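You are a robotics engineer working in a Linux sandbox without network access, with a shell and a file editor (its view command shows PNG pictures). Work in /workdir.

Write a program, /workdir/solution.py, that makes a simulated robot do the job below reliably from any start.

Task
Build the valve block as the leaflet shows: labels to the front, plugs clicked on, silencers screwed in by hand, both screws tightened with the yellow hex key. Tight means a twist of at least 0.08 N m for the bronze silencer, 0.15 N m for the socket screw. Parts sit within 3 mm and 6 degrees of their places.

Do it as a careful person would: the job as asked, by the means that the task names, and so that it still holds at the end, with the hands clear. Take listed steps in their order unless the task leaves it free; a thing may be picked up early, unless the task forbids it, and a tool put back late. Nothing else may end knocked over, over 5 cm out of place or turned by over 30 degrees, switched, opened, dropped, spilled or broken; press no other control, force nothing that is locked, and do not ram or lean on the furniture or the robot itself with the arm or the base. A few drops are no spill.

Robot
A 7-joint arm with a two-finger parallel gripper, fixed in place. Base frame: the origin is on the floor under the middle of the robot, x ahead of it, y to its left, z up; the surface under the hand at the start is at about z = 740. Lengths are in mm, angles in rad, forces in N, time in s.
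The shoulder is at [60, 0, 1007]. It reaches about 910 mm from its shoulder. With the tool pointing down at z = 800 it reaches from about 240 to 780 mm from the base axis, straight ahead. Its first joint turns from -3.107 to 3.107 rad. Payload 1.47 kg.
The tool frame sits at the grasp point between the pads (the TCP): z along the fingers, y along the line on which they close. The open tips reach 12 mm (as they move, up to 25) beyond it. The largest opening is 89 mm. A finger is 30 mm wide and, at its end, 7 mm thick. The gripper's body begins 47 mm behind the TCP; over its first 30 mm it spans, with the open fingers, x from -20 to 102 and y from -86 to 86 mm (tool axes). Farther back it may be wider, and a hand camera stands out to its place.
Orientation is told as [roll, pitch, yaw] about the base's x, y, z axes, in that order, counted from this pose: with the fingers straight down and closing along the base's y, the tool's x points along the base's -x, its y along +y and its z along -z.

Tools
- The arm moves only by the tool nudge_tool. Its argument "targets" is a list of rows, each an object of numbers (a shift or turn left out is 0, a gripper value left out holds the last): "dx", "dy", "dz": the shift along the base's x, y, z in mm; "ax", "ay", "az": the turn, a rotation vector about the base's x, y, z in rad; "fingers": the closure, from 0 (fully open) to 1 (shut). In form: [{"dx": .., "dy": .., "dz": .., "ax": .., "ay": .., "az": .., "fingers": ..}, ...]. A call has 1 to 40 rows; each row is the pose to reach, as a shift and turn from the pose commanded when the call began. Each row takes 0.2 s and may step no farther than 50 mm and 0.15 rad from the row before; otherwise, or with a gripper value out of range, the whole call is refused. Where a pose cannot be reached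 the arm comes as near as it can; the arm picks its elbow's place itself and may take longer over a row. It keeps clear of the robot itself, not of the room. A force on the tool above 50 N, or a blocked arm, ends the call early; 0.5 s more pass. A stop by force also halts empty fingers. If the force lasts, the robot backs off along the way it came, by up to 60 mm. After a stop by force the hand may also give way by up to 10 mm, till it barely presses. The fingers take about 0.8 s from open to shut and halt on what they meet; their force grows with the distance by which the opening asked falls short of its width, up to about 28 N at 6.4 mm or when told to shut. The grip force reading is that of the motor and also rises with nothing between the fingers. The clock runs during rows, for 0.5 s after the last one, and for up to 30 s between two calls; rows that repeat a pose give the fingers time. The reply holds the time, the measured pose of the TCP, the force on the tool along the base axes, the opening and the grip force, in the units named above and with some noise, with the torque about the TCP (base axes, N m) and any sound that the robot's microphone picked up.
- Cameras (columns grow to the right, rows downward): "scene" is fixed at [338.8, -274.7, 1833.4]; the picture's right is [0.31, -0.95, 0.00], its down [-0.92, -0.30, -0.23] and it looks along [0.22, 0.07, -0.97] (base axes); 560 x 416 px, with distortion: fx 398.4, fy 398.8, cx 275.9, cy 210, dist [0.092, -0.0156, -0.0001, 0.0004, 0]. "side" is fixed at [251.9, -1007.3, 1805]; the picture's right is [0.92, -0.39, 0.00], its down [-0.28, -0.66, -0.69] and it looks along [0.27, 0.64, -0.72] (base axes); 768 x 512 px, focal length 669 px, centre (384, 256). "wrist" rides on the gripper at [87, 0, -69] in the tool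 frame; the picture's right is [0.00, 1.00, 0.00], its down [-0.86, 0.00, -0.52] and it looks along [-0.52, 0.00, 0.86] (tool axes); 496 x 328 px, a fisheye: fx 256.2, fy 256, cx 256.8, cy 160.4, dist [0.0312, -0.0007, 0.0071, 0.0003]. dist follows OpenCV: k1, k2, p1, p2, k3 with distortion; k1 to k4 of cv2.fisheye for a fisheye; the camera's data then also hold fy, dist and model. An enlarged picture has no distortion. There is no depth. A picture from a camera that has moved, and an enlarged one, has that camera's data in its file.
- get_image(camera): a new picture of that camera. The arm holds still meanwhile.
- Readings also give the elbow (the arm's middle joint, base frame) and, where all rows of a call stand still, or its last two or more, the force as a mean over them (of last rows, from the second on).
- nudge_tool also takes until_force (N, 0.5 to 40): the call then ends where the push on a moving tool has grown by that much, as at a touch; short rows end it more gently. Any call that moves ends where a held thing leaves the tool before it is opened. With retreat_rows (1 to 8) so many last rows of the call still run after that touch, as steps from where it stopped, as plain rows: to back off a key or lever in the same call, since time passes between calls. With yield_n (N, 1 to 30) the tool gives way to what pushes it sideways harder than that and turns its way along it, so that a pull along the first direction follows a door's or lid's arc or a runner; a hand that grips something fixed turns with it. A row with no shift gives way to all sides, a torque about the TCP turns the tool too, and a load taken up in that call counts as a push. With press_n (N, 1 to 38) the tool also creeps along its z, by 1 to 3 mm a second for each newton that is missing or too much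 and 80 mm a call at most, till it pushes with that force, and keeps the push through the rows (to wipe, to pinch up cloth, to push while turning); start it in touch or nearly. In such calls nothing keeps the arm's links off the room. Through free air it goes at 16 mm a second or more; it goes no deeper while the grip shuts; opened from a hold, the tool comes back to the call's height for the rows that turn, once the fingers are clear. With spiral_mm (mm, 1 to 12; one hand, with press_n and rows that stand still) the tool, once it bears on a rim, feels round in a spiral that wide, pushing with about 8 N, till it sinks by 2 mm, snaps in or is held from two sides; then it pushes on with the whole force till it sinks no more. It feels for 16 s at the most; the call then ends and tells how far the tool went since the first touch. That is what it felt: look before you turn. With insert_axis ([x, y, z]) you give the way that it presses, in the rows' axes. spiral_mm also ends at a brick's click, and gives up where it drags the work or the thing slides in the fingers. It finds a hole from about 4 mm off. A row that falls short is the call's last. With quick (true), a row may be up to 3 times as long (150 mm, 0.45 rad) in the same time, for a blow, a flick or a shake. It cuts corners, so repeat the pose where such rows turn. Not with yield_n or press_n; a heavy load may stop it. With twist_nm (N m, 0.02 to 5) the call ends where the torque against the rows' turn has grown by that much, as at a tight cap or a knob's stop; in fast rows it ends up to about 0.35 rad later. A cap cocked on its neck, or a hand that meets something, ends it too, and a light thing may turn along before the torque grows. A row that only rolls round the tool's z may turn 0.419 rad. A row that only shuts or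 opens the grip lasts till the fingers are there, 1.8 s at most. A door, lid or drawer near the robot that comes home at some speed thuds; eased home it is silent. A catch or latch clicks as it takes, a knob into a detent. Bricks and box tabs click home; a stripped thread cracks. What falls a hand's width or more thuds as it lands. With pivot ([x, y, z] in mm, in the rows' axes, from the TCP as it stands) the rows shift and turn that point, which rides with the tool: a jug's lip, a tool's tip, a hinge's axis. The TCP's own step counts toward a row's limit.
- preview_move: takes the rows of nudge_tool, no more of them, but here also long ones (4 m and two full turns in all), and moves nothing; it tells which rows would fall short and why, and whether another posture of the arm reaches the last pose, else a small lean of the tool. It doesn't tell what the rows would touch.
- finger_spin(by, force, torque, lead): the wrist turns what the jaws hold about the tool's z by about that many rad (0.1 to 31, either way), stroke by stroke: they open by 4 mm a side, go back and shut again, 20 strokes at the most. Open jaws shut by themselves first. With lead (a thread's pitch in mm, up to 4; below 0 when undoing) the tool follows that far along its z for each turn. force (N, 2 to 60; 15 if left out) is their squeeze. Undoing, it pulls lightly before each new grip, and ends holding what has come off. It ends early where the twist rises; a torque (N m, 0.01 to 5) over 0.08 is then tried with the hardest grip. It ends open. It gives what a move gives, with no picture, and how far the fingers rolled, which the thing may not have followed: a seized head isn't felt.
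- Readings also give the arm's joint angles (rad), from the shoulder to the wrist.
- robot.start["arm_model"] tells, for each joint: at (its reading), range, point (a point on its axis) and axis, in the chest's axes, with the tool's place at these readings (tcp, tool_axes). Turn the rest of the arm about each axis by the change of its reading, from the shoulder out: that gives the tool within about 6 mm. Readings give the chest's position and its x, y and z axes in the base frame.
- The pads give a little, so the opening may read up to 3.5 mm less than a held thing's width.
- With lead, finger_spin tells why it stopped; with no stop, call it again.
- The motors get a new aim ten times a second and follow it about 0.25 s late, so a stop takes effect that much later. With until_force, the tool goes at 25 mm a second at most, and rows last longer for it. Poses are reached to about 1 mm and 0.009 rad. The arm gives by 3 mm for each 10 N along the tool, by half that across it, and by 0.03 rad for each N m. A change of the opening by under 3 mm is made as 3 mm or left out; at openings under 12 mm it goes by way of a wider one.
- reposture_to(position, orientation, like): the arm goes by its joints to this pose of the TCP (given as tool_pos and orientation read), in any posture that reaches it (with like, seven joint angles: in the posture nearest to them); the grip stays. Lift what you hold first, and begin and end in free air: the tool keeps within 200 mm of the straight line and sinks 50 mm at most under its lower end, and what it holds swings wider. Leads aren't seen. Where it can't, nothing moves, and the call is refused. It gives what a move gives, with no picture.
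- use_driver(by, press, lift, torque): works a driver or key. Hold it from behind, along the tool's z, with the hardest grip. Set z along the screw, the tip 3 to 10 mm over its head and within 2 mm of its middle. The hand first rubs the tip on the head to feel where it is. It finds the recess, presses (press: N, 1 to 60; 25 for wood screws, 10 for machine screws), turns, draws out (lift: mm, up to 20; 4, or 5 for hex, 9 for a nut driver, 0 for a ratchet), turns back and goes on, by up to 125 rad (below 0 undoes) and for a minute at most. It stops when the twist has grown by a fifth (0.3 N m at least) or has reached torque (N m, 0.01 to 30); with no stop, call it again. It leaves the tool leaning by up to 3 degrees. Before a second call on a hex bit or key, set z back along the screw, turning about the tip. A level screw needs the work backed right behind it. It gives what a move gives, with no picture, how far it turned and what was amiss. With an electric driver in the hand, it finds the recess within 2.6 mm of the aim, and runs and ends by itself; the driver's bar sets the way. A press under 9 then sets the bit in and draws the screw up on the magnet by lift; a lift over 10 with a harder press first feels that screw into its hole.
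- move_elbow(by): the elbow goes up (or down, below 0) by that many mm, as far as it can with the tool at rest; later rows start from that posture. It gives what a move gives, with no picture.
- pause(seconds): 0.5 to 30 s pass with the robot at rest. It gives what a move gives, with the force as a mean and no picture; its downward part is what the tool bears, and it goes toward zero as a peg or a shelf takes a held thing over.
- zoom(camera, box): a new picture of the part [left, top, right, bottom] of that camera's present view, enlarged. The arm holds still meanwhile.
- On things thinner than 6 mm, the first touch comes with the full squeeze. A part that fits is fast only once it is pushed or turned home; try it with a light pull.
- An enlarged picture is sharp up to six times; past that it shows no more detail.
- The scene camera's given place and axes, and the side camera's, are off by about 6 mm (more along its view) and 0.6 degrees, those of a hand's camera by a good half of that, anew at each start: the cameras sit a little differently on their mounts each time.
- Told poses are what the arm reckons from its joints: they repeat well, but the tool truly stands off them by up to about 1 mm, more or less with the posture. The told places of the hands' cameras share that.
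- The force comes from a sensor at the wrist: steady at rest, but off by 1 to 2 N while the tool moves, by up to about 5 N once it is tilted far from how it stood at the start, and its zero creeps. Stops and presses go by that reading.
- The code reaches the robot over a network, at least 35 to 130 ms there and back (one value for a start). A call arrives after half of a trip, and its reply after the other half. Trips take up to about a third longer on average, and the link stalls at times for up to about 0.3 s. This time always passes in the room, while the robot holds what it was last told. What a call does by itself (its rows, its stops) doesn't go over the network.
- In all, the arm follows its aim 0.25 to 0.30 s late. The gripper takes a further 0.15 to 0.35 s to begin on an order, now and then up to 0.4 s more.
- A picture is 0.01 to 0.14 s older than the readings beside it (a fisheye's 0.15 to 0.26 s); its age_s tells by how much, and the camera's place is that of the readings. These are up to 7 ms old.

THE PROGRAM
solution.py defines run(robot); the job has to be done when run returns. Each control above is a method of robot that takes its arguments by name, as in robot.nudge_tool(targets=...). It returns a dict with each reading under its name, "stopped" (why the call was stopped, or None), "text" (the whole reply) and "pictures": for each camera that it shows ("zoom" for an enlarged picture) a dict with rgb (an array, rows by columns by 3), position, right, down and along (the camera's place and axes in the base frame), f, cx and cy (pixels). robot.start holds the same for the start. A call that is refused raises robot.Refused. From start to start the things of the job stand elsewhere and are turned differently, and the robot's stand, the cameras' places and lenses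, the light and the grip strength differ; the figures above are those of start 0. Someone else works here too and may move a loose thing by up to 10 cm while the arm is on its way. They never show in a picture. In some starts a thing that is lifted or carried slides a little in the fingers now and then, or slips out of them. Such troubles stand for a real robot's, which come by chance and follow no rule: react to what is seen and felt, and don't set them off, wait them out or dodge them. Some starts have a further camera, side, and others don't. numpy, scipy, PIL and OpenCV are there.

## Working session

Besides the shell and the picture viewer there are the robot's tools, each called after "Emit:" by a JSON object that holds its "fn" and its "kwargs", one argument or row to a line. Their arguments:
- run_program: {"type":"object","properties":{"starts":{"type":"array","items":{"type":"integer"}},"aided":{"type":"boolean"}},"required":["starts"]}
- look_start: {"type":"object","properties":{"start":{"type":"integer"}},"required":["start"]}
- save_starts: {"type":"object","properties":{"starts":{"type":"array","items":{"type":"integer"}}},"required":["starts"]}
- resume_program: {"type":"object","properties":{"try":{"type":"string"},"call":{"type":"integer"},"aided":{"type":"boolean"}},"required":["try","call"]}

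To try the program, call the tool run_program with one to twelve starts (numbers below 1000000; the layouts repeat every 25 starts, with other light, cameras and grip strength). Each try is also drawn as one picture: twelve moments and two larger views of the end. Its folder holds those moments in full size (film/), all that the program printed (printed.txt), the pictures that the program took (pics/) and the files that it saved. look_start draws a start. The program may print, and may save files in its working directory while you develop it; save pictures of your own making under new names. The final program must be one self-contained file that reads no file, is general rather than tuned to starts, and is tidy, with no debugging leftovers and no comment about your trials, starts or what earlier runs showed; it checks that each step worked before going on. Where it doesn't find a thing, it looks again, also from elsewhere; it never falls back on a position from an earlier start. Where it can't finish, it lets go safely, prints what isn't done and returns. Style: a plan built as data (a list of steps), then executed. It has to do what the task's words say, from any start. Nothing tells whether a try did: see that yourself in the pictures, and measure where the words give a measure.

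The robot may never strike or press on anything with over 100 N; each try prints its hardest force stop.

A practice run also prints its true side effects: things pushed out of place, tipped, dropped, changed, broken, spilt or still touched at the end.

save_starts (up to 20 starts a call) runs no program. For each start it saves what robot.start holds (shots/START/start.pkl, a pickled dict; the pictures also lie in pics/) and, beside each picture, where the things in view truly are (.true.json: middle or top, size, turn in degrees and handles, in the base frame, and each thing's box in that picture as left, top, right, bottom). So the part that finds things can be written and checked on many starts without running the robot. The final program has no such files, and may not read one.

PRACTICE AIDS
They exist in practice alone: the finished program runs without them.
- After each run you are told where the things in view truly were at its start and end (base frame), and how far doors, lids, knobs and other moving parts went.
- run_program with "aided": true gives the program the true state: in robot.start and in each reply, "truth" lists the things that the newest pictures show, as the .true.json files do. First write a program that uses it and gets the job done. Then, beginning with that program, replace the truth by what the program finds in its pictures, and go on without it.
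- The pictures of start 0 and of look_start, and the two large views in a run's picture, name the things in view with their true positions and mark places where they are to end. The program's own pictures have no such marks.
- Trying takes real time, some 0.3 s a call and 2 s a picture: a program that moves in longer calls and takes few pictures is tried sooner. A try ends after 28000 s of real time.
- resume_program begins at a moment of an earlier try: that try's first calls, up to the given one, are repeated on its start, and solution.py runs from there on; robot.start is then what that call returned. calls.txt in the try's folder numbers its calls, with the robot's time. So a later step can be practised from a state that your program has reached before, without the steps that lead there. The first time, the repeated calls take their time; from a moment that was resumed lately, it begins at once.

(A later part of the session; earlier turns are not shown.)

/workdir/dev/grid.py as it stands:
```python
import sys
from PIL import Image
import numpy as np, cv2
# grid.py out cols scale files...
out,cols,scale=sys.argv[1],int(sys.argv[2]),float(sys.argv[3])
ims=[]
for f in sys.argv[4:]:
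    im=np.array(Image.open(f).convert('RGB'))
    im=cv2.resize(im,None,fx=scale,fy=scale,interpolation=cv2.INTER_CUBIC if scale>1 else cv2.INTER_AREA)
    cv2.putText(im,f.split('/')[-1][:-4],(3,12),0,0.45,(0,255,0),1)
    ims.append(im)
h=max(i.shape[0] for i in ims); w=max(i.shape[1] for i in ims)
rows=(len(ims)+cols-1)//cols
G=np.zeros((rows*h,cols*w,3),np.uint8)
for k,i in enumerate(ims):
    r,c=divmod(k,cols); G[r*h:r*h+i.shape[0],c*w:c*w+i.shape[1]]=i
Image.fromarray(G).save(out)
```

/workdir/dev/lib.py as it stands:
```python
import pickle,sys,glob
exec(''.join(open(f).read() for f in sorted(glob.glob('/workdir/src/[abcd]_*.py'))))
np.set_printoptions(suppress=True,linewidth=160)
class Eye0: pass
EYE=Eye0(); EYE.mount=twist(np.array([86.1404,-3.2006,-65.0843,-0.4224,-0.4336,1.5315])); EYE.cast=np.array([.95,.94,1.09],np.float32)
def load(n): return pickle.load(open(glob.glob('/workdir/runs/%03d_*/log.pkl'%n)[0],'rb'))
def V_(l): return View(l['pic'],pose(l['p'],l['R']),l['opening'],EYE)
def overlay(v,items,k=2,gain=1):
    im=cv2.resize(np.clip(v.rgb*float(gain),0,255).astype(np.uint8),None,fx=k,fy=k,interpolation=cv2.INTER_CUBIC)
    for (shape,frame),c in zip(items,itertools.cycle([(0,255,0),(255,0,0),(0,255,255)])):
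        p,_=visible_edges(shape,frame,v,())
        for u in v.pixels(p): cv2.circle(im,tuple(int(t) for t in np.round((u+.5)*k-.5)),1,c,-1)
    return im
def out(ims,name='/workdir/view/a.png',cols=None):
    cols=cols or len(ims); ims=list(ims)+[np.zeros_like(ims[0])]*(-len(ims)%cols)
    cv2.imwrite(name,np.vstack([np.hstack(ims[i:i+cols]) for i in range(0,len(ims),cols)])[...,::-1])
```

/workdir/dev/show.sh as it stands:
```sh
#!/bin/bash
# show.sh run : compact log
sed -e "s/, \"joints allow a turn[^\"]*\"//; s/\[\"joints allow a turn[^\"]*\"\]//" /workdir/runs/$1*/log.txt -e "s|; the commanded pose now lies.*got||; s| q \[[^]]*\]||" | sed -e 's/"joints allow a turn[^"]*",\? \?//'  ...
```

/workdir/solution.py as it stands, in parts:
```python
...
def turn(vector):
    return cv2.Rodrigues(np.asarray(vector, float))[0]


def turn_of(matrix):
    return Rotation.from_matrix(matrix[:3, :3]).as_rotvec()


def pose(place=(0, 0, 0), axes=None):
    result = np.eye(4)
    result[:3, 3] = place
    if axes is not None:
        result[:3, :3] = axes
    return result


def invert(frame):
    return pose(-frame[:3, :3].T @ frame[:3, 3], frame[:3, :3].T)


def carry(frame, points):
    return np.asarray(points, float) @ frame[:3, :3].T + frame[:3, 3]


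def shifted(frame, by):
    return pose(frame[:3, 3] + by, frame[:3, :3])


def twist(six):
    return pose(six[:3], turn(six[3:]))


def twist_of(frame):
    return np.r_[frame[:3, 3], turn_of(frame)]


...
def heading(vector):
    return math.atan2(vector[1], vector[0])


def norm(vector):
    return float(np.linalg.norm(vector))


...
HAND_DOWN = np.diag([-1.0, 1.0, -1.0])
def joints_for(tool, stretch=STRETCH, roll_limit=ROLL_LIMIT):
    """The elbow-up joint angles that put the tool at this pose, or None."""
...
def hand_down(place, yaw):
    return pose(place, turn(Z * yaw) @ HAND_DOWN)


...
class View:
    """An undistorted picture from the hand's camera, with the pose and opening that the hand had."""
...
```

```bash
cd /workdir && cat > src/e_arm.py <<'E'
# ---------------------------------------------------------------- the robot's controls

WIDEST = 89.0


def between(start, end, step=45.0, bend=0.14):
    """The poses on the straight way from one pose to another, without the first."""
    shift, swing = end[:3, 3] - start[:3, 3], turn_of(end[:3, :3] @ start[:3, :3].T)
    count = max(1, math.ceil(max(norm(shift) / step, norm(swing) / bend) - 1e-6))
    return [pose(start[:3, 3] + shift * k / count, turn(swing * k / count) @ start[:3, :3]) for k in range(1, count + 1)]


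class Arm:
    """The robot's controls in terms of poses. `aim` is the commanded pose, from which the rows of a move count."""

    def __init__(self, robot):
        self.robot = robot
        self.note(robot.start)
        self.aim = self.tool

    def note(self, reply):
        self.reply, self.opening, self.stopped = reply, reply['opening'], reply['stopped']
        self.tool = pose(reply['tool_pos'], Rotation.from_euler('xyz', reply['orientation']).as_matrix() @ HAND_DOWN)
        self.force, self.moment = np.array(reply['wrist_force']), np.array(reply['moment'])

    def follow(self, poses, opening=None, **options):
        """Goes through the poses, one row each, and tells whether it got to the last."""
        for first in range(0, len(poses), 40):
            chunk, start = poses[first:first + 40], self.aim
            rows = [dict(zip(('dx', 'dy', 'dz', 'ax', 'ay', 'az'),
                             map(float, [*(goal - start)[:3, 3], *turn_of(goal[:3, :3] @ start[:3, :3].T)])))
                    for goal in chunk]
            if opening is not None:
                rows[0]['fingers'] = float(np.clip(1 - opening / WIDEST, 0, 1))
            self.note(self.robot.nudge_tool(targets=rows, **options))
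            if not self.stopped and 'out of reach' not in self.reply['text']:
                self.aim = chunk[-1]
                continue
            self.aim = self.tool
            if "row's line" in self.reply['text']:
                line = [step for pair in zip([start, *chunk], chunk) for step in between(*pair, 0.1, 0.001)]
                self.aim = min(line, key=lambda step: norm(twist_of(invert(step) @ self.tool) * [1, 1, 1, 100, 100, 100]))
            return False
        return True

    def go(self, *goals, step=45.0, **options):
        """Goes straight to each goal in turn and settles at the last."""
        poses = [row for pair in zip([self.aim, *goals], goals) for row in between(*pair, step)]
        return self.follow(poses + poses[-1:], **options)

    def reposture(self, goal, joints):
        angles = Rotation.from_matrix(goal[:3, :3] @ HAND_DOWN).as_euler('xyz')
        self.note(self.robot.reposture_to(position=goal[:3, 3].tolist(), orientation=angles.tolist(), like=joints.tolist()))
        self.aim = self.tool if self.stopped else goal
        return not self.stopped

    def rest(self):
        self.follow([self.aim] * 2)

    def grip(self, opening):
        self.follow([self.aim], opening)


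E
cat > dev/base3.py <<'E'
import builtins, pickle
_f=open("log.txt","w")
def print(*a,**k): builtins.print(*a,file=_f,flush=True)
LOG=[]
np.set_printoptions(suppress=True,linewidth=200)
class Eye0: pass
EYE=Eye0(); EYE.mount=twist(np.array([86.1404,-3.2006,-65.0843,-0.4224,-0.4336,1.5315])); EYE.cast=np.array([.95,.94,1.09],np.float32)
MAN=pose((639.67,-180.19,776),turn(Z*-1.5693))
def show(a,tag=''):
    r=a.reply
    extra=[l for l in r['text'].split('\n') if l.split(':')[0] not in ('time','tool_pos','orientation','wrist_force','moment','opening','finger_force','joint angles','elbow','chest position','chest axes','stopped') and 'joints allow' not in l and 'stopped in' not in l]
    print(tag,'t',r['time'],'p',r['tool_pos'],'o',r['orientation'],'F',r['wrist_force'],'M',r['moment'],'op',r['opening'],'q7',r['joint angles'][6],(r['stopped'] or '')[:60],extra)
def see(a,pt,rad,tag=''):
    v=carry(invert(a.tool@EYE.mount),pt); th=math.atan2(math.hypot(v[0],v[1]),v[2])
    u=np.array([256.8,160.4])+256*th*(1+.0312*th**2)*v[:2]/max(1e-9,math.hypot(v[0],v[1])); h=256*rad/norm(v)
    r=a.robot.zoom(camera='wrist',box=[int(round(b)) for b in (max(0,u[0]-h),max(0,u[1]-h),min(496,u[0]+h),min(328,u[1]+h))])
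    LOG.append(dict(tag=tag,pic=r['pictures']['zoom'],p=a.tool[:3,3],R=a.tool[:3,:3],opening=a.opening)); pickle.dump(LOG,open('log.pkl','wb'))
    return View(r['pictures']['zoom'],a.tool,a.opening,EYE)
def sideshot(a,pt,rad=45):
    v=np.array([[0.9195,-0.3931,0],[-0.2832,-0.6623,-0.6936],[0.2727,0.6378,-0.7203]])@(np.array(pt)-[251.9,-1007.3,1805.0])
    u=np.array([384,256])+669.3*v[:2]/v[2]; h=669.3*rad/v[2]
    a.robot.zoom(camera='side',box=[int(round(b)) for b in (u[0]-h*1.35,u[1]-h,u[0]+h*1.35,u[1]+h)])
def rep(a,T):
    q=joints_for(T,646,3.0); assert q is not None,T
    a.reposture(T,q); a.rest()
E
cat > dev/e11.py <<'E'
H=twist(np.array([-45.42335332663174, 0.013154184164250182, 100.93351511234829, -3.057637327543271, -0.0003638431977758749, -0.7197123722613987]))
S=np.array([627.7,-258.4,833.])
def P(yaw,off=(0,0,0)): return pose(S,turn(Z*yaw))@pose(off)@invert(H)
def tip(a,yaw): return carry(invert(pose(S,turn(Z*yaw))),(a.tool@H)[:3,3]).round(1)
def run(robot):
    a=Arm(robot); show(a)
    a.go(shifted(a.aim,(-30,30,40)))
    yaw=math.radians(-3)
    rep(a,P(yaw,(0,0,30))); show(a); sideshot(a,S+[0,0,15],40)
    for dy in (0,.52):
        for dx in (-3,-2,-1,0,1,2,3):
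            a.go(shifted(a.aim,(0,0,0 if (dx,dy)==(-3,0) else 7)),P(yaw+dy,(dx,0,4)))
            a.go(P(yaw+dy,(dx,0,-8)),step=2,until_force=3); print(dy,dx,tip(a,yaw+dy),a.force,a.moment)
    sideshot(a,S+[0,0,15],40)
    see(a,carry(a.tool@H,(0,0,70)),70)
E
cat src/[abcde]_*.py dev/base3.py dev/e11.py > solution.py
```

```text
(no output)
```

Emit:
{"fn": "resume_program", "kwargs": {
  "try": "016_start0",
  "call": 219
}}

```text
start 0: the program ran to its end; ended at 507 s after 34 calls; force stops 0; side effects: vb key is still touched; picture: runs/017_start0/film.png
truly, at the start (base frame, mm): air valve middle [752.0, 191.0, 760.0], turned -117.0 degrees; air valve middle [770.0, 118.0, 760.0], turned -109.0 degrees; air valve middle [658.0, 73.0, 760.0], turned -76.0 degrees; blanking block middle [676.0, 314.0, 757.0], turned 173.0 degrees; clamp bar middle [390.0, -218.0, 747.0], turned 39.0 degrees; indicator plug middle [536.0, 89.0, 749.0], turned 167.0 degrees; indicator plug middle [698.0, 125.0, 753.0], turned -64.0 degrees; indicator plug middle [645.0, 10.0, 753.0], turned -99.0 degrees; bronze silencer middle [554.0, -422.0, 778.0], turned -101.0 degrees; socket screw middle [538.0, -505.0, 761.0], turned -101.0 degrees; bronze silencer middle [546.0, -463.0, 778.0], turned -101.0 degrees; socket screw middle [531.0, -546.0, 761.0], turned -101.0 degrees
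truly, at the end (base frame, mm): air valve middle [752.0, 191.0, 760.0], turned -117.0 degrees; air valve middle [770.0, 118.0, 760.0], turned -109.0 degrees; air valve middle [641.0, -131.0, 796.0], turned -89.0 degrees; blanking block middle [676.0, 314.0, 757.0], turned 173.0 degrees; clamp bar middle [628.0, -179.0, 817.0], turned -90.0 degrees; indicator plug middle [536.0, 89.0, 749.0], turned 167.0 degrees; indicator plug middle [698.0, 125.0, 753.0], turned -64.0 degrees; indicator plug middle [655.0, -131.0, 823.0], turned 91.0 degrees; bronze silencer middle [554.0, -422.0, 778.0], turned -101.0 degrees; socket screw middle [628.0, -258.0, 820.0], turned -93.0 degrees; bronze silencer middle [546.0, -463.0, 778.0], turned -101.0 degrees; socket screw middle [531.0, -546.0, 761.0], turned -101.0 degrees; t-handle hex key middle [632.0, -256.0, 885.0], turned 27.0 degrees; key holder middle [711.0, -446.0, 766.0], turned -59.0 degrees; leaflet middle [899.0, -251.0, 873.0], turned -87.0 degrees; parts holder middle [542.0, -484.0, 753.0], turned -101.0 degrees
```

```bash
cd /workdir && dev/show.sh 017; tail -2 runs/017_start0/calls.txt; python dev/grid.py view/a.png 3 0.8 $(ls runs/017_start0/pics/*zoom.png | tail -3)
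```

```text
 t 459.4 p [708.4, -441.5, 927.4] o [0.028, 0.442, 2.106] F [-0.1, 0.1, 0.0] M [0.03, 0.0, 0.0] op 16.0 q7 0.595  []
 t 463.9 p [623.3, -258.0, 973.1] o [0.003, 0.464, 3.093] F [0.0, 0.0, 0.2] M [0.01, 0.05, 0.0] op 16.0 q7 -0.644  ['mean force: [0.02, 0.01, -0.01]']
0 -3 [-2.6 -0.9 -7.1] [-0.2 -0.5  2.1] [-0.17 -0.01 -0.04]
0 -2 [-2.7 -0.3 -3.6] [-0.7  0.   0.3] [-0.01  0.09  0.  ]
0 -1 [-0.8 -0.2 -2.2] [ 0.2 -0.1  0.6] [0.01 0.   0.  ]
0 0 [ 0.2 -0.1 -2.1] [-0.2  0.1  1.1] [0.02 0.01 0.01]
0 1 [ 1.4  0.  -2.3] [-0.2  0.1  1.1] [-0.01  0.03  0.  ]
0 2 [ 2.4 -0.2 -2.4] [-0.2  0.1  1.1] [ 0.01 -0.01  0.  ]
0 3 [ 3.1  0.  -2.1] [0.  0.1 0.8] [ 0.    0.02 -0.01]
0.52 -3 [-2.2 -0.3 -3.4] [0.5 0.  0.9] [-0.01  0.02  0.01]
0.52 -2 [-2.3 -0.4 -3.3] [-0.2  0.1  0.7] [-0.04 -0.02 -0.02]
0.52 -1 [-2.1 -0.2 -3. ] [-0.4  0.   0.4] [-0.05  0.08  0.  ]
0.52 0 [-0.1 -0.3 -2.4] [-0.1 -0.1  0.8] [-0.01 -0.01  0.  ]
0.52 1 [ 0.8 -0.2 -2.4] [ 0.  -0.4  0.9] [0.03 0.   0.02]
0.52 2 [ 1.7 -0.2 -2.4] [ 0.2 -0.2  0.8] [0.   0.01 0.01]
0.52 3 [ 2.7 -0.2 -2.5] [ 0.  -0.1  0.9] [0.   0.01 0.01]
252 506.6 s zoom
253 506.6 s zoom
```

View /workdir/view/a.png

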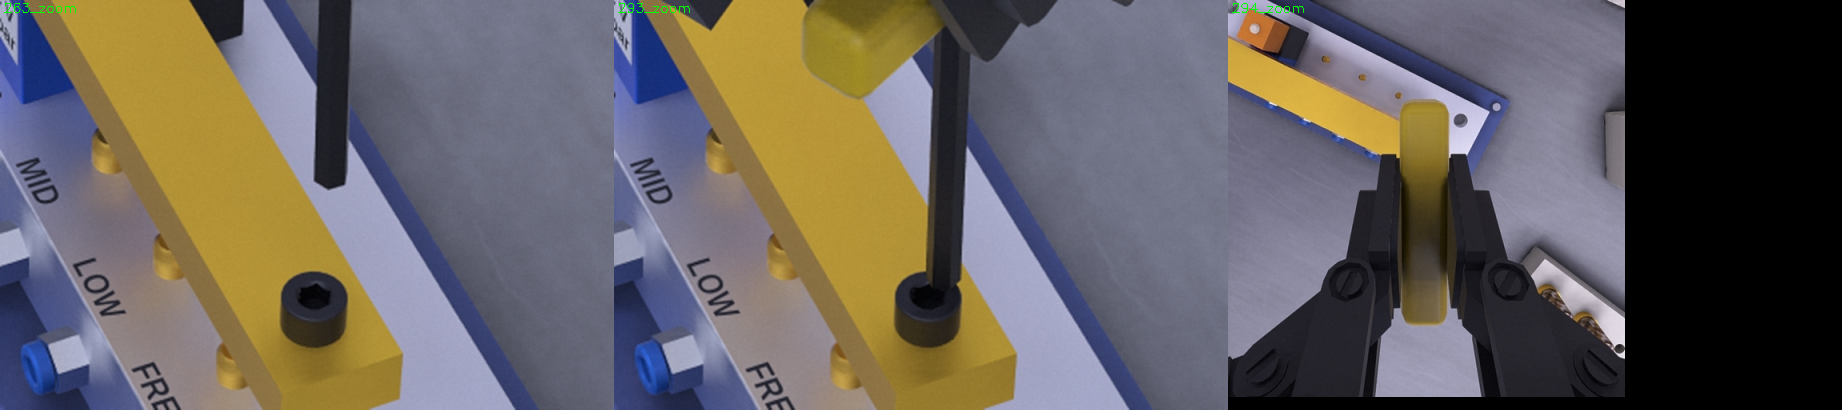

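```bash
cd /workdir
cat > dev/e12.py <<'E'
H=twist(np.array([-45.42335332663174, 0.013154184164250182, 100.93351511234829, -3.057637327543271, -0.0003638431977758749, -0.7197123722613987]))@pose((2.4,.2,2.3))
S=np.array([627.7,-258.4,833.])
def P(yaw,off=(0,0,0)): return pose(S,turn(Z*yaw))@pose(off)@invert(H)
def tip(a,yaw): return carry(invert(pose(S,turn(Z*yaw))),(a.tool@H)[:3,3]).round(1)
def st(a,yaw,tag=''):
    tq=(a.moment+np.cross((a.tool[:3,3]-S)/1000,a.force))[2]
    print(tag,round(yaw,2),round(heading((a.tool@H)[:3,0]),3),tip(a,yaw),a.force,a.moment,round(tq,3),a.reply['time'],(a.stopped or '')[:70],[l for l in a.reply['text'].split('\n') if 'heard' in l]); return tq
def arc(y0,y1,z,step=.14):
    n=max(1,math.ceil(abs(y1-y0)/step)); return [P(y0+(y1-y0)*k/n,(0,0,z)) for k in [*range(1,n+1),n]]
def run(robot):
    a=Arm(robot); show(a)
    a.go(shifted(a.aim,(0,0,8))); a.follow(arc(.47,1.3,5)); y=1.3; st(a,y)
    for stroke in range(4):
        a.go(P(y,(0,0,-8)),step=2,until_force=3); st(a,y,'touch')
        if tip(a,y)[2]>-3:
            for k in range(4):
                a.follow(arc(y,y-.28,-3)); y-=.28; st(a,y,'seek')
                if tip(a,y)[2]<-2.2: break
            a.go(P(y,(0,0,-8)),step=2,until_force=3); st(a,y,'touch')
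        z=tip(a,y)[2]
        while y>-1.7:
            a.follow(arc(y,y-.5,z,.05),twist_nm=.08); y-=.5; tq=st(a,y,'turn')
            if a.stopped:
                y=heading((a.tool@H)[:3,0])
                for k in range(12):
                    a.follow(arc(y,y-.025,z)); y-=.025
                    if st(a,y,'tight')>.45: break
                a.follow(arc(y,y+.06,z)); y+=.06; st(a,y,'back')
                a.follow(arc(y,y,5)); st(a,y,'out'); see(a,carry(a.tool@H,(0,0,70)),70); sideshot(a,S+[0,0,5],30)
                return
        a.follow(arc(y,y+.02,z)); a.follow(arc(y,y,3)); st(a,y,'out')
        a.follow(arc(y,y+math.pi,3)); y+=math.pi
E
cat src/[abcde]_*.py dev/base3.py dev/e12.py > solution.py
```

```text
(no output)
```

Emit:
{"fn": "resume_program", "kwargs": {
  "try": "017_start0",
  "call": 251
}}

```text
start 0: the program ran to its end; ended at 596 s after 51 calls; force stops 0; side effects: vb key is still touched; picture: runs/018_start0/film.png
truly, at the start (base frame, mm): air valve middle [752.0, 191.0, 760.0], turned -117.0 degrees; air valve middle [770.0, 118.0, 760.0], turned -109.0 degrees; air valve middle [658.0, 73.0, 760.0], turned -76.0 degrees; blanking block middle [676.0, 314.0, 757.0], turned 173.0 degrees; clamp bar middle [390.0, -218.0, 747.0], turned 39.0 degrees; indicator plug middle [536.0, 89.0, 749.0], turned 167.0 degrees; indicator plug middle [698.0, 125.0, 753.0], turned -64.0 degrees; indicator plug middle [645.0, 10.0, 753.0], turned -99.0 degrees; bronze silencer middle [554.0, -422.0, 778.0], turned -101.0 degrees; socket screw middle [538.0, -505.0, 761.0], turned -101.0 degrees; bronze silencer middle [546.0, -463.0, 778.0], turned -101.0 degrees; socket screw middle [531.0, -546.0, 761.0], turned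 -101.0 degrees
truly, at the end (base frame, mm): air valve middle [752.0, 191.0, 760.0], turned -117.0 degrees; air valve middle [770.0, 118.0, 760.0], turned -109.0 degrees; blanking block middle [676.0, 314.0, 757.0], turned 173.0 degrees; clamp bar middle [628.0, -179.0, 817.0], turned -90.0 degrees; indicator plug middle [536.0, 89.0, 749.0], turned 167.0 degrees; indicator plug middle [698.0, 125.0, 753.0], turned -64.0 degrees; bronze silencer middle [554.0, -422.0, 778.0], turned -101.0 degrees; socket screw middle [628.0, -258.0, 819.0], turned -51.0 degrees; bronze silencer middle [546.0, -463.0, 778.0], turned -101.0 degrees; socket screw middle [531.0, -546.0, 761.0], turned -101.0 degrees; t-handle hex key middle [628.0, -256.0, 890.0], turned -84.0 degrees; key holder middle [711.0, -446.0, 766.0], turned -59.0 degrees; leaflet middle [899.0, -251.0, 873.0], turned -87.0 degrees; parts holder middle [542.0, -484.0, 753.0], turned -101.0 degrees
```

```bash
cd /workdir && dev/show.sh 018; tail -2 runs/018_start0/calls.txt
```

```text
 t 506.5 p [626.0, -258.8, 941.4] o [0.004, 0.461, -2.674] F [0.0, -0.1, 0.9] M [0.0, 0.01, 0.01] op 16.0 q7 -1.288 stopped in row 6: the force on the tool changed by as much a []
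 1.3 1.307 [0.6 0.1 4.8] [ 0.   0.5 -0.2] [-0.07  0.   -0.01] -0.011 509.5  []
touch 1.3 1.305 [ 0.4 -0.6 -0.9] [0.1 0.  0.9] [-0.03 -0.02  0.  ] 0.001 511.3 stopped in row 6: the force on the tool changed by as much as was aske []
seek 1.02 1.02 [ 0.  -0.2 -3.9] [ 0.5 -0.3 -0.6] [-0.07 -0.09 -0.02] -0.016 512.7  []
touch 1.02 1.021 [ 0.3 -0.6 -4.8] [ 0.  -0.3  0.6] [0.01 0.   0.01] 0.011 514.1 stopped in row 4: the force on the tool changed by as much as was aske []
turn 0.52 0.522 [ 0.1 -0.4 -4.8] [-0.5 -0.3  0.1] [-0.09  0.05 -0.01] -0.011 516.9  []
turn 0.02 0.024 [ 0.  -0.5 -5.1] [-2.7 -0.2  0.8] [-0.05  0.26  0.01] 0.008 519.7  []
turn -0.48 -0.479 [ 0.6  0.  -5. ] [-1.2  0.  -1.5] [-0.03  0.11  0.01] 0.013 522.5  []
turn -0.98 -0.979 [ 0.9  0.  -5. ] [-1.5 -0.4 -1.6] [0.   0.1  0.01] 0.018 525.3  []
turn -1.48 -1.484 [ 0.6  0.1 -4.9] [-1.6 -0.5  0.5] [0.   0.15 0.  ] 0.01 528.1  []
turn -1.98 -1.98 [ 0.8  0.1 -5.3] [-2.  -0.6  0.6] [0.01 0.19 0.  ] 0.01 530.9  []
out -1.98 -1.977 [-0.4  1.5  3.3] [-0.2  0.   0.2] [ 0.05 -0.03  0.  ] 0.001 532.9  []
touch 1.16 1.158 [-0.1 -1.1 -0.3] [-0.1  0.2  0.8] [-0.05 -0.02 -0.01] -0.011 539.7 stopped in row 4: the force on the tool changed by as much as was aske []
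seek 0.88 0.877 [ 1.3 -1.9 -0.4] [0.1 0.1 4.6] [0.01 0.01 0.01] 0.01 540.9  []
seek 0.6 0.604 [ 1.7  0.  -1.6] [-0.3  1.6  4.1] [0.19 0.03 0.02] 0.012 542.1  []
seek 0.32 0.325 [ 1.7  0.1 -1.6] [1.4 0.5 2.5] [ 0.05 -0.15 -0.01] -0.009 543.3  []
seek 0.04 0.041 [ 1.5 -0.2 -1.8] [ 0.3 -0.1  3.3] [0.02 0.   0.01] 0.011 544.5  []
touch 0.04 0.04 [ 1.5 -0.3 -1.8] [ 0.5 -0.1  1.9] [ 0.01 -0.04 -0.01] -0.009 545.6 stopped in row 3: the force on the tool changed by as much as was aske []
turn -0.46 -0.457 [ 1.2  1.  -0.7] [ 0.  -0.1  0. ] [ 0.    0.03 -0.01] -0.009 548.5  []
turn -0.96 -0.959 [ 1.4  1.  -0.4] [0.  0.  0.8] [ 0.04  0.04 -0.01] -0.01 551.2  []
turn -1.46 -1.453 [ 0.3  1.7 -0.4] [-0.2 -0.1  0.2] [ 0.05 -0.03  0.01] 0.011 554.5  []
turn -1.96 -1.956 [-0.8  1.  -0.5] [-0.3 -0.2  0.6] [ 0.09 -0.07  0.01] 0.011 557.2  []
out -1.96 -1.957 [-0.1  1.2  4.1] [-0.1 -0.2 -0.1] [ 0.07 -0.02  0.  ] -0.0 559.3  []
touch 1.18 1.181 [ 0.8 -1.  -0.3] [-0.3  0.1  0.8] [-0.05 -0.02 -0.01] -0.012 566.1 stopped in row 5: the force on the tool changed by as much as was aske []
seek 0.9 0.905 [ 2.1  0.1 -3.8] [ 1.8  1.4 -1. ] [ 0.11 -0.21 -0.01] -0.005 567.4  []
touch 0.9 0.903 [ 2.4 -0.1 -5.2] [0.5 0.6 2. ] [0.02 0.01 0.01] 0.01 568.8 stopped in row 4: the force on the tool changed by as much as was aske []
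turn 0.4 0.404 [ 2.  -0.3 -5.3] [-0.1  0.3  0.5] [0.03 0.03 0.01] 0.008 571.6  []
turn -0.1 -0.095 [ 1.5  0.  -5.4] [ 0.5 -1.3 -1.9] [-0.15 -0.03 -0.01] -0.002 574.4  []
turn -0.6 -0.597 [ 1.6  0.1 -5.4] [-0.7 -1.6  0.3] [-0.13  0.12  0.  ] 0.012 577.2  []
turn -1.1 -1.09 [ 1.7  0.1 -5.6] [-0.7 -2.  -1.6] [-0.1   0.1   0.06] 0.07 580.0  []
turn -1.6 -1.233 [ 1.4  0.9 -5.4] [-0.7 -0.5 -0.2] [-0.03  0.05  0.01] 0.015 581.4 stopped in row 4: the torque grew by the amount asked; the commanded p []
tight -1.26 -1.249 [ 1.6  0.5 -5.2] [ 0.2 -2.1  0.5] [-0.14 -0.09  0.08] 0.083 582.4  []
tight -1.28 -1.273 [ 1.5  0.5 -5.2] [ 0.8 -2.7  0.1] [-0.18 -0.04  0.15] 0.151 583.4  []
tight -1.31 -1.297 [ 1.5  0.5 -5.2] [ 0.1 -2.4  0.6] [-0.01 -0.02  0.21] 0.214 584.5  []
tight -1.33 -1.321 [ 1.4  0.3 -5.2] [ 1.  -3.  -0.2] [-0.17 -0.08  0.18] 0.18 585.5  []
tight -1.36 -1.345 [ 1.3  0.3 -5.2] [ 1.  -2.8 -0.4] [-0.17 -0.05  0.19] 0.189 586.5  []
tight -1.38 -1.376 [ 1.5  0.1 -5.4] [ 0.4 -2.3  1. ] [-0.03 -0.06  0.25] 0.251 587.5  []
tight -1.41 -1.395 [ 1.4 -0.  -5.4] [ 0.4 -3.1  0. ] [-0.14 -0.09  0.25] 0.252 588.5  []
tight -1.43 -1.423 [ 1.3 -0.1 -5.4] [ 0.2 -2.8  0. ] [-0.02 -0.06  0.27] 0.273 589.5  []
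tight -1.46 -1.442 [ 1.3  0.  -5.4] [ 0.1 -2.8  0.7] [-0.07 -0.03  0.25] 0.253 590.5  []
tight -1.48 -1.472 [ 1.4 -0.1 -5.4] [-0.6 -2.9  1. ] [-0.05  0.06  0.33] 0.337 591.5  []
tight -1.51 -1.496 [ 1.1  0.  -5.3] [-0.6 -2.9  0.6] [-0.08  0.07  0.28] 0.285 592.5  []
tight -1.53 -1.523 [ 1.1 -0.1 -5.3] [-1.  -2.8  0.8] [0.02 0.02 0.32] 0.327 593.5  []
back -1.47 -1.472 [ 0.8 -0.  -5.4] [-1.4 -1.8  0.7] [-0.12  0.03  0.03] 0.04 594.5  []
out -1.47 -1.471 [-0.3  0.3  4.8] [-0.4 -0.6 -0.1] [ 0.12 -0.04  0.03] 0.033 595.5  []
301 595.5 s zoom
302 595.6 s zoom
```

```bash
cd /workdir
cat > dev/e13.py <<'E'
def shot(a,box,tag):
    r=a.robot.zoom(camera='wrist',box=box)
    LOG.append(dict(tag=tag,pic=r['pictures']['zoom'],p=a.tool[:3,3],R=a.tool[:3,:3],opening=a.opening,truth=r.get('truth')))
def run(robot):
    a=Arm(robot); show(a)
    for yaw,ys in ((-math.pi/2,(-10,-270)),(math.pi/2,(-510,-250,10,270)),(-math.pi/2,(510,250))):
        for y in ys:
            x=60+math.sqrt(540**2-min(abs(y),200)**2) if abs(y)<400 else 60+math.sqrt(600**2-y*y)
            T=hand_down((x,y,1070),yaw)
            if abs(y)>400: T=pose((540,y*.92,1060),turn(Y*-.2)@T[:3,:3])
            rep(a,T); shot(a,[115,0,399,220],'survey')
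    rep(a,pose((560,-60,1100),turn(Y*-.8)@hand_down((0,0,0),-math.pi/2)[:3,:3])); shot(a,[115,0,399,220],'leaflet')
    pickle.dump(LOG,open('log.pkl','wb'))
E
cat src/[abcde]_*.py dev/base3.py dev/e13.py > solution.py; python - <<'E'
exec(open('/workdir/dev/lib.py').read())
for yaw,ys in ((-math.pi/2,(-10,-270)),(math.pi/2,(-510,-250,10,270)),(-math.pi/2,(510,250))):
    for y in ys:
        x=60+math.sqrt(540**2-min(abs(y),200)**2) if abs(y)<400 else 60+math.sqrt(600**2-y*y)
        T=hand_down((x,y,1070),yaw)
        if abs(y)>400: T=pose((540,y*.92,1060),turn(Y*-.2)@T[:3,:3])
        print(T[:3,3],joints_for(T,646,3.0))
print(joints_for(pose((560,-60,1100),turn(Y*-.8)@hand_down((0,0,0),-math.pi/2)[:3,:3]),646,3.))
E
```

```text
[ 599.90739947  -10.         1070.        ] [-0.01851958  0.21789376  0.          1.475376    0.          1.44832289 -1.5893159 ]
[ 561.59744816 -270.         1070.        ] [-0.49380082  0.33587085  0.          1.31321646 -0.          1.49250534 -2.06459715]
[ 540.  -469.2 1060. ] [-0.82598913  0.66037903  0.          0.88695461  0.14742182  1.45892905  0.7391287 ]
[ 561.59744816 -250.         1070.        ] [-0.46237291  0.29794245  0.          1.36653751  0.          1.47711269  1.10842342]
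[ 599.90739947   10.         1070.        ] [0.01851958 0.21789376 0.         1.475376   0.         1.44832289 1.5893159 ]
[ 561.59744816  270.         1070.        ] [0.49380082 0.33587085 0.         1.31321646 0.         1.49250534 2.06459715]
[ 540.   469.2 1060. ] [ 0.82598913  0.66037903  0.          0.88695461 -0.14742182  1.45892905 -0.7391287 ]
[ 561.59744816  250.         1070.        ] [ 0.46237291  0.29794245  0.          1.36653751 -0.          1.47711269 -1.10842342]
[-0.12536038 -0.40609585  0.          2.41844716  0.27074562  0.34463598 -1.91413325]
```

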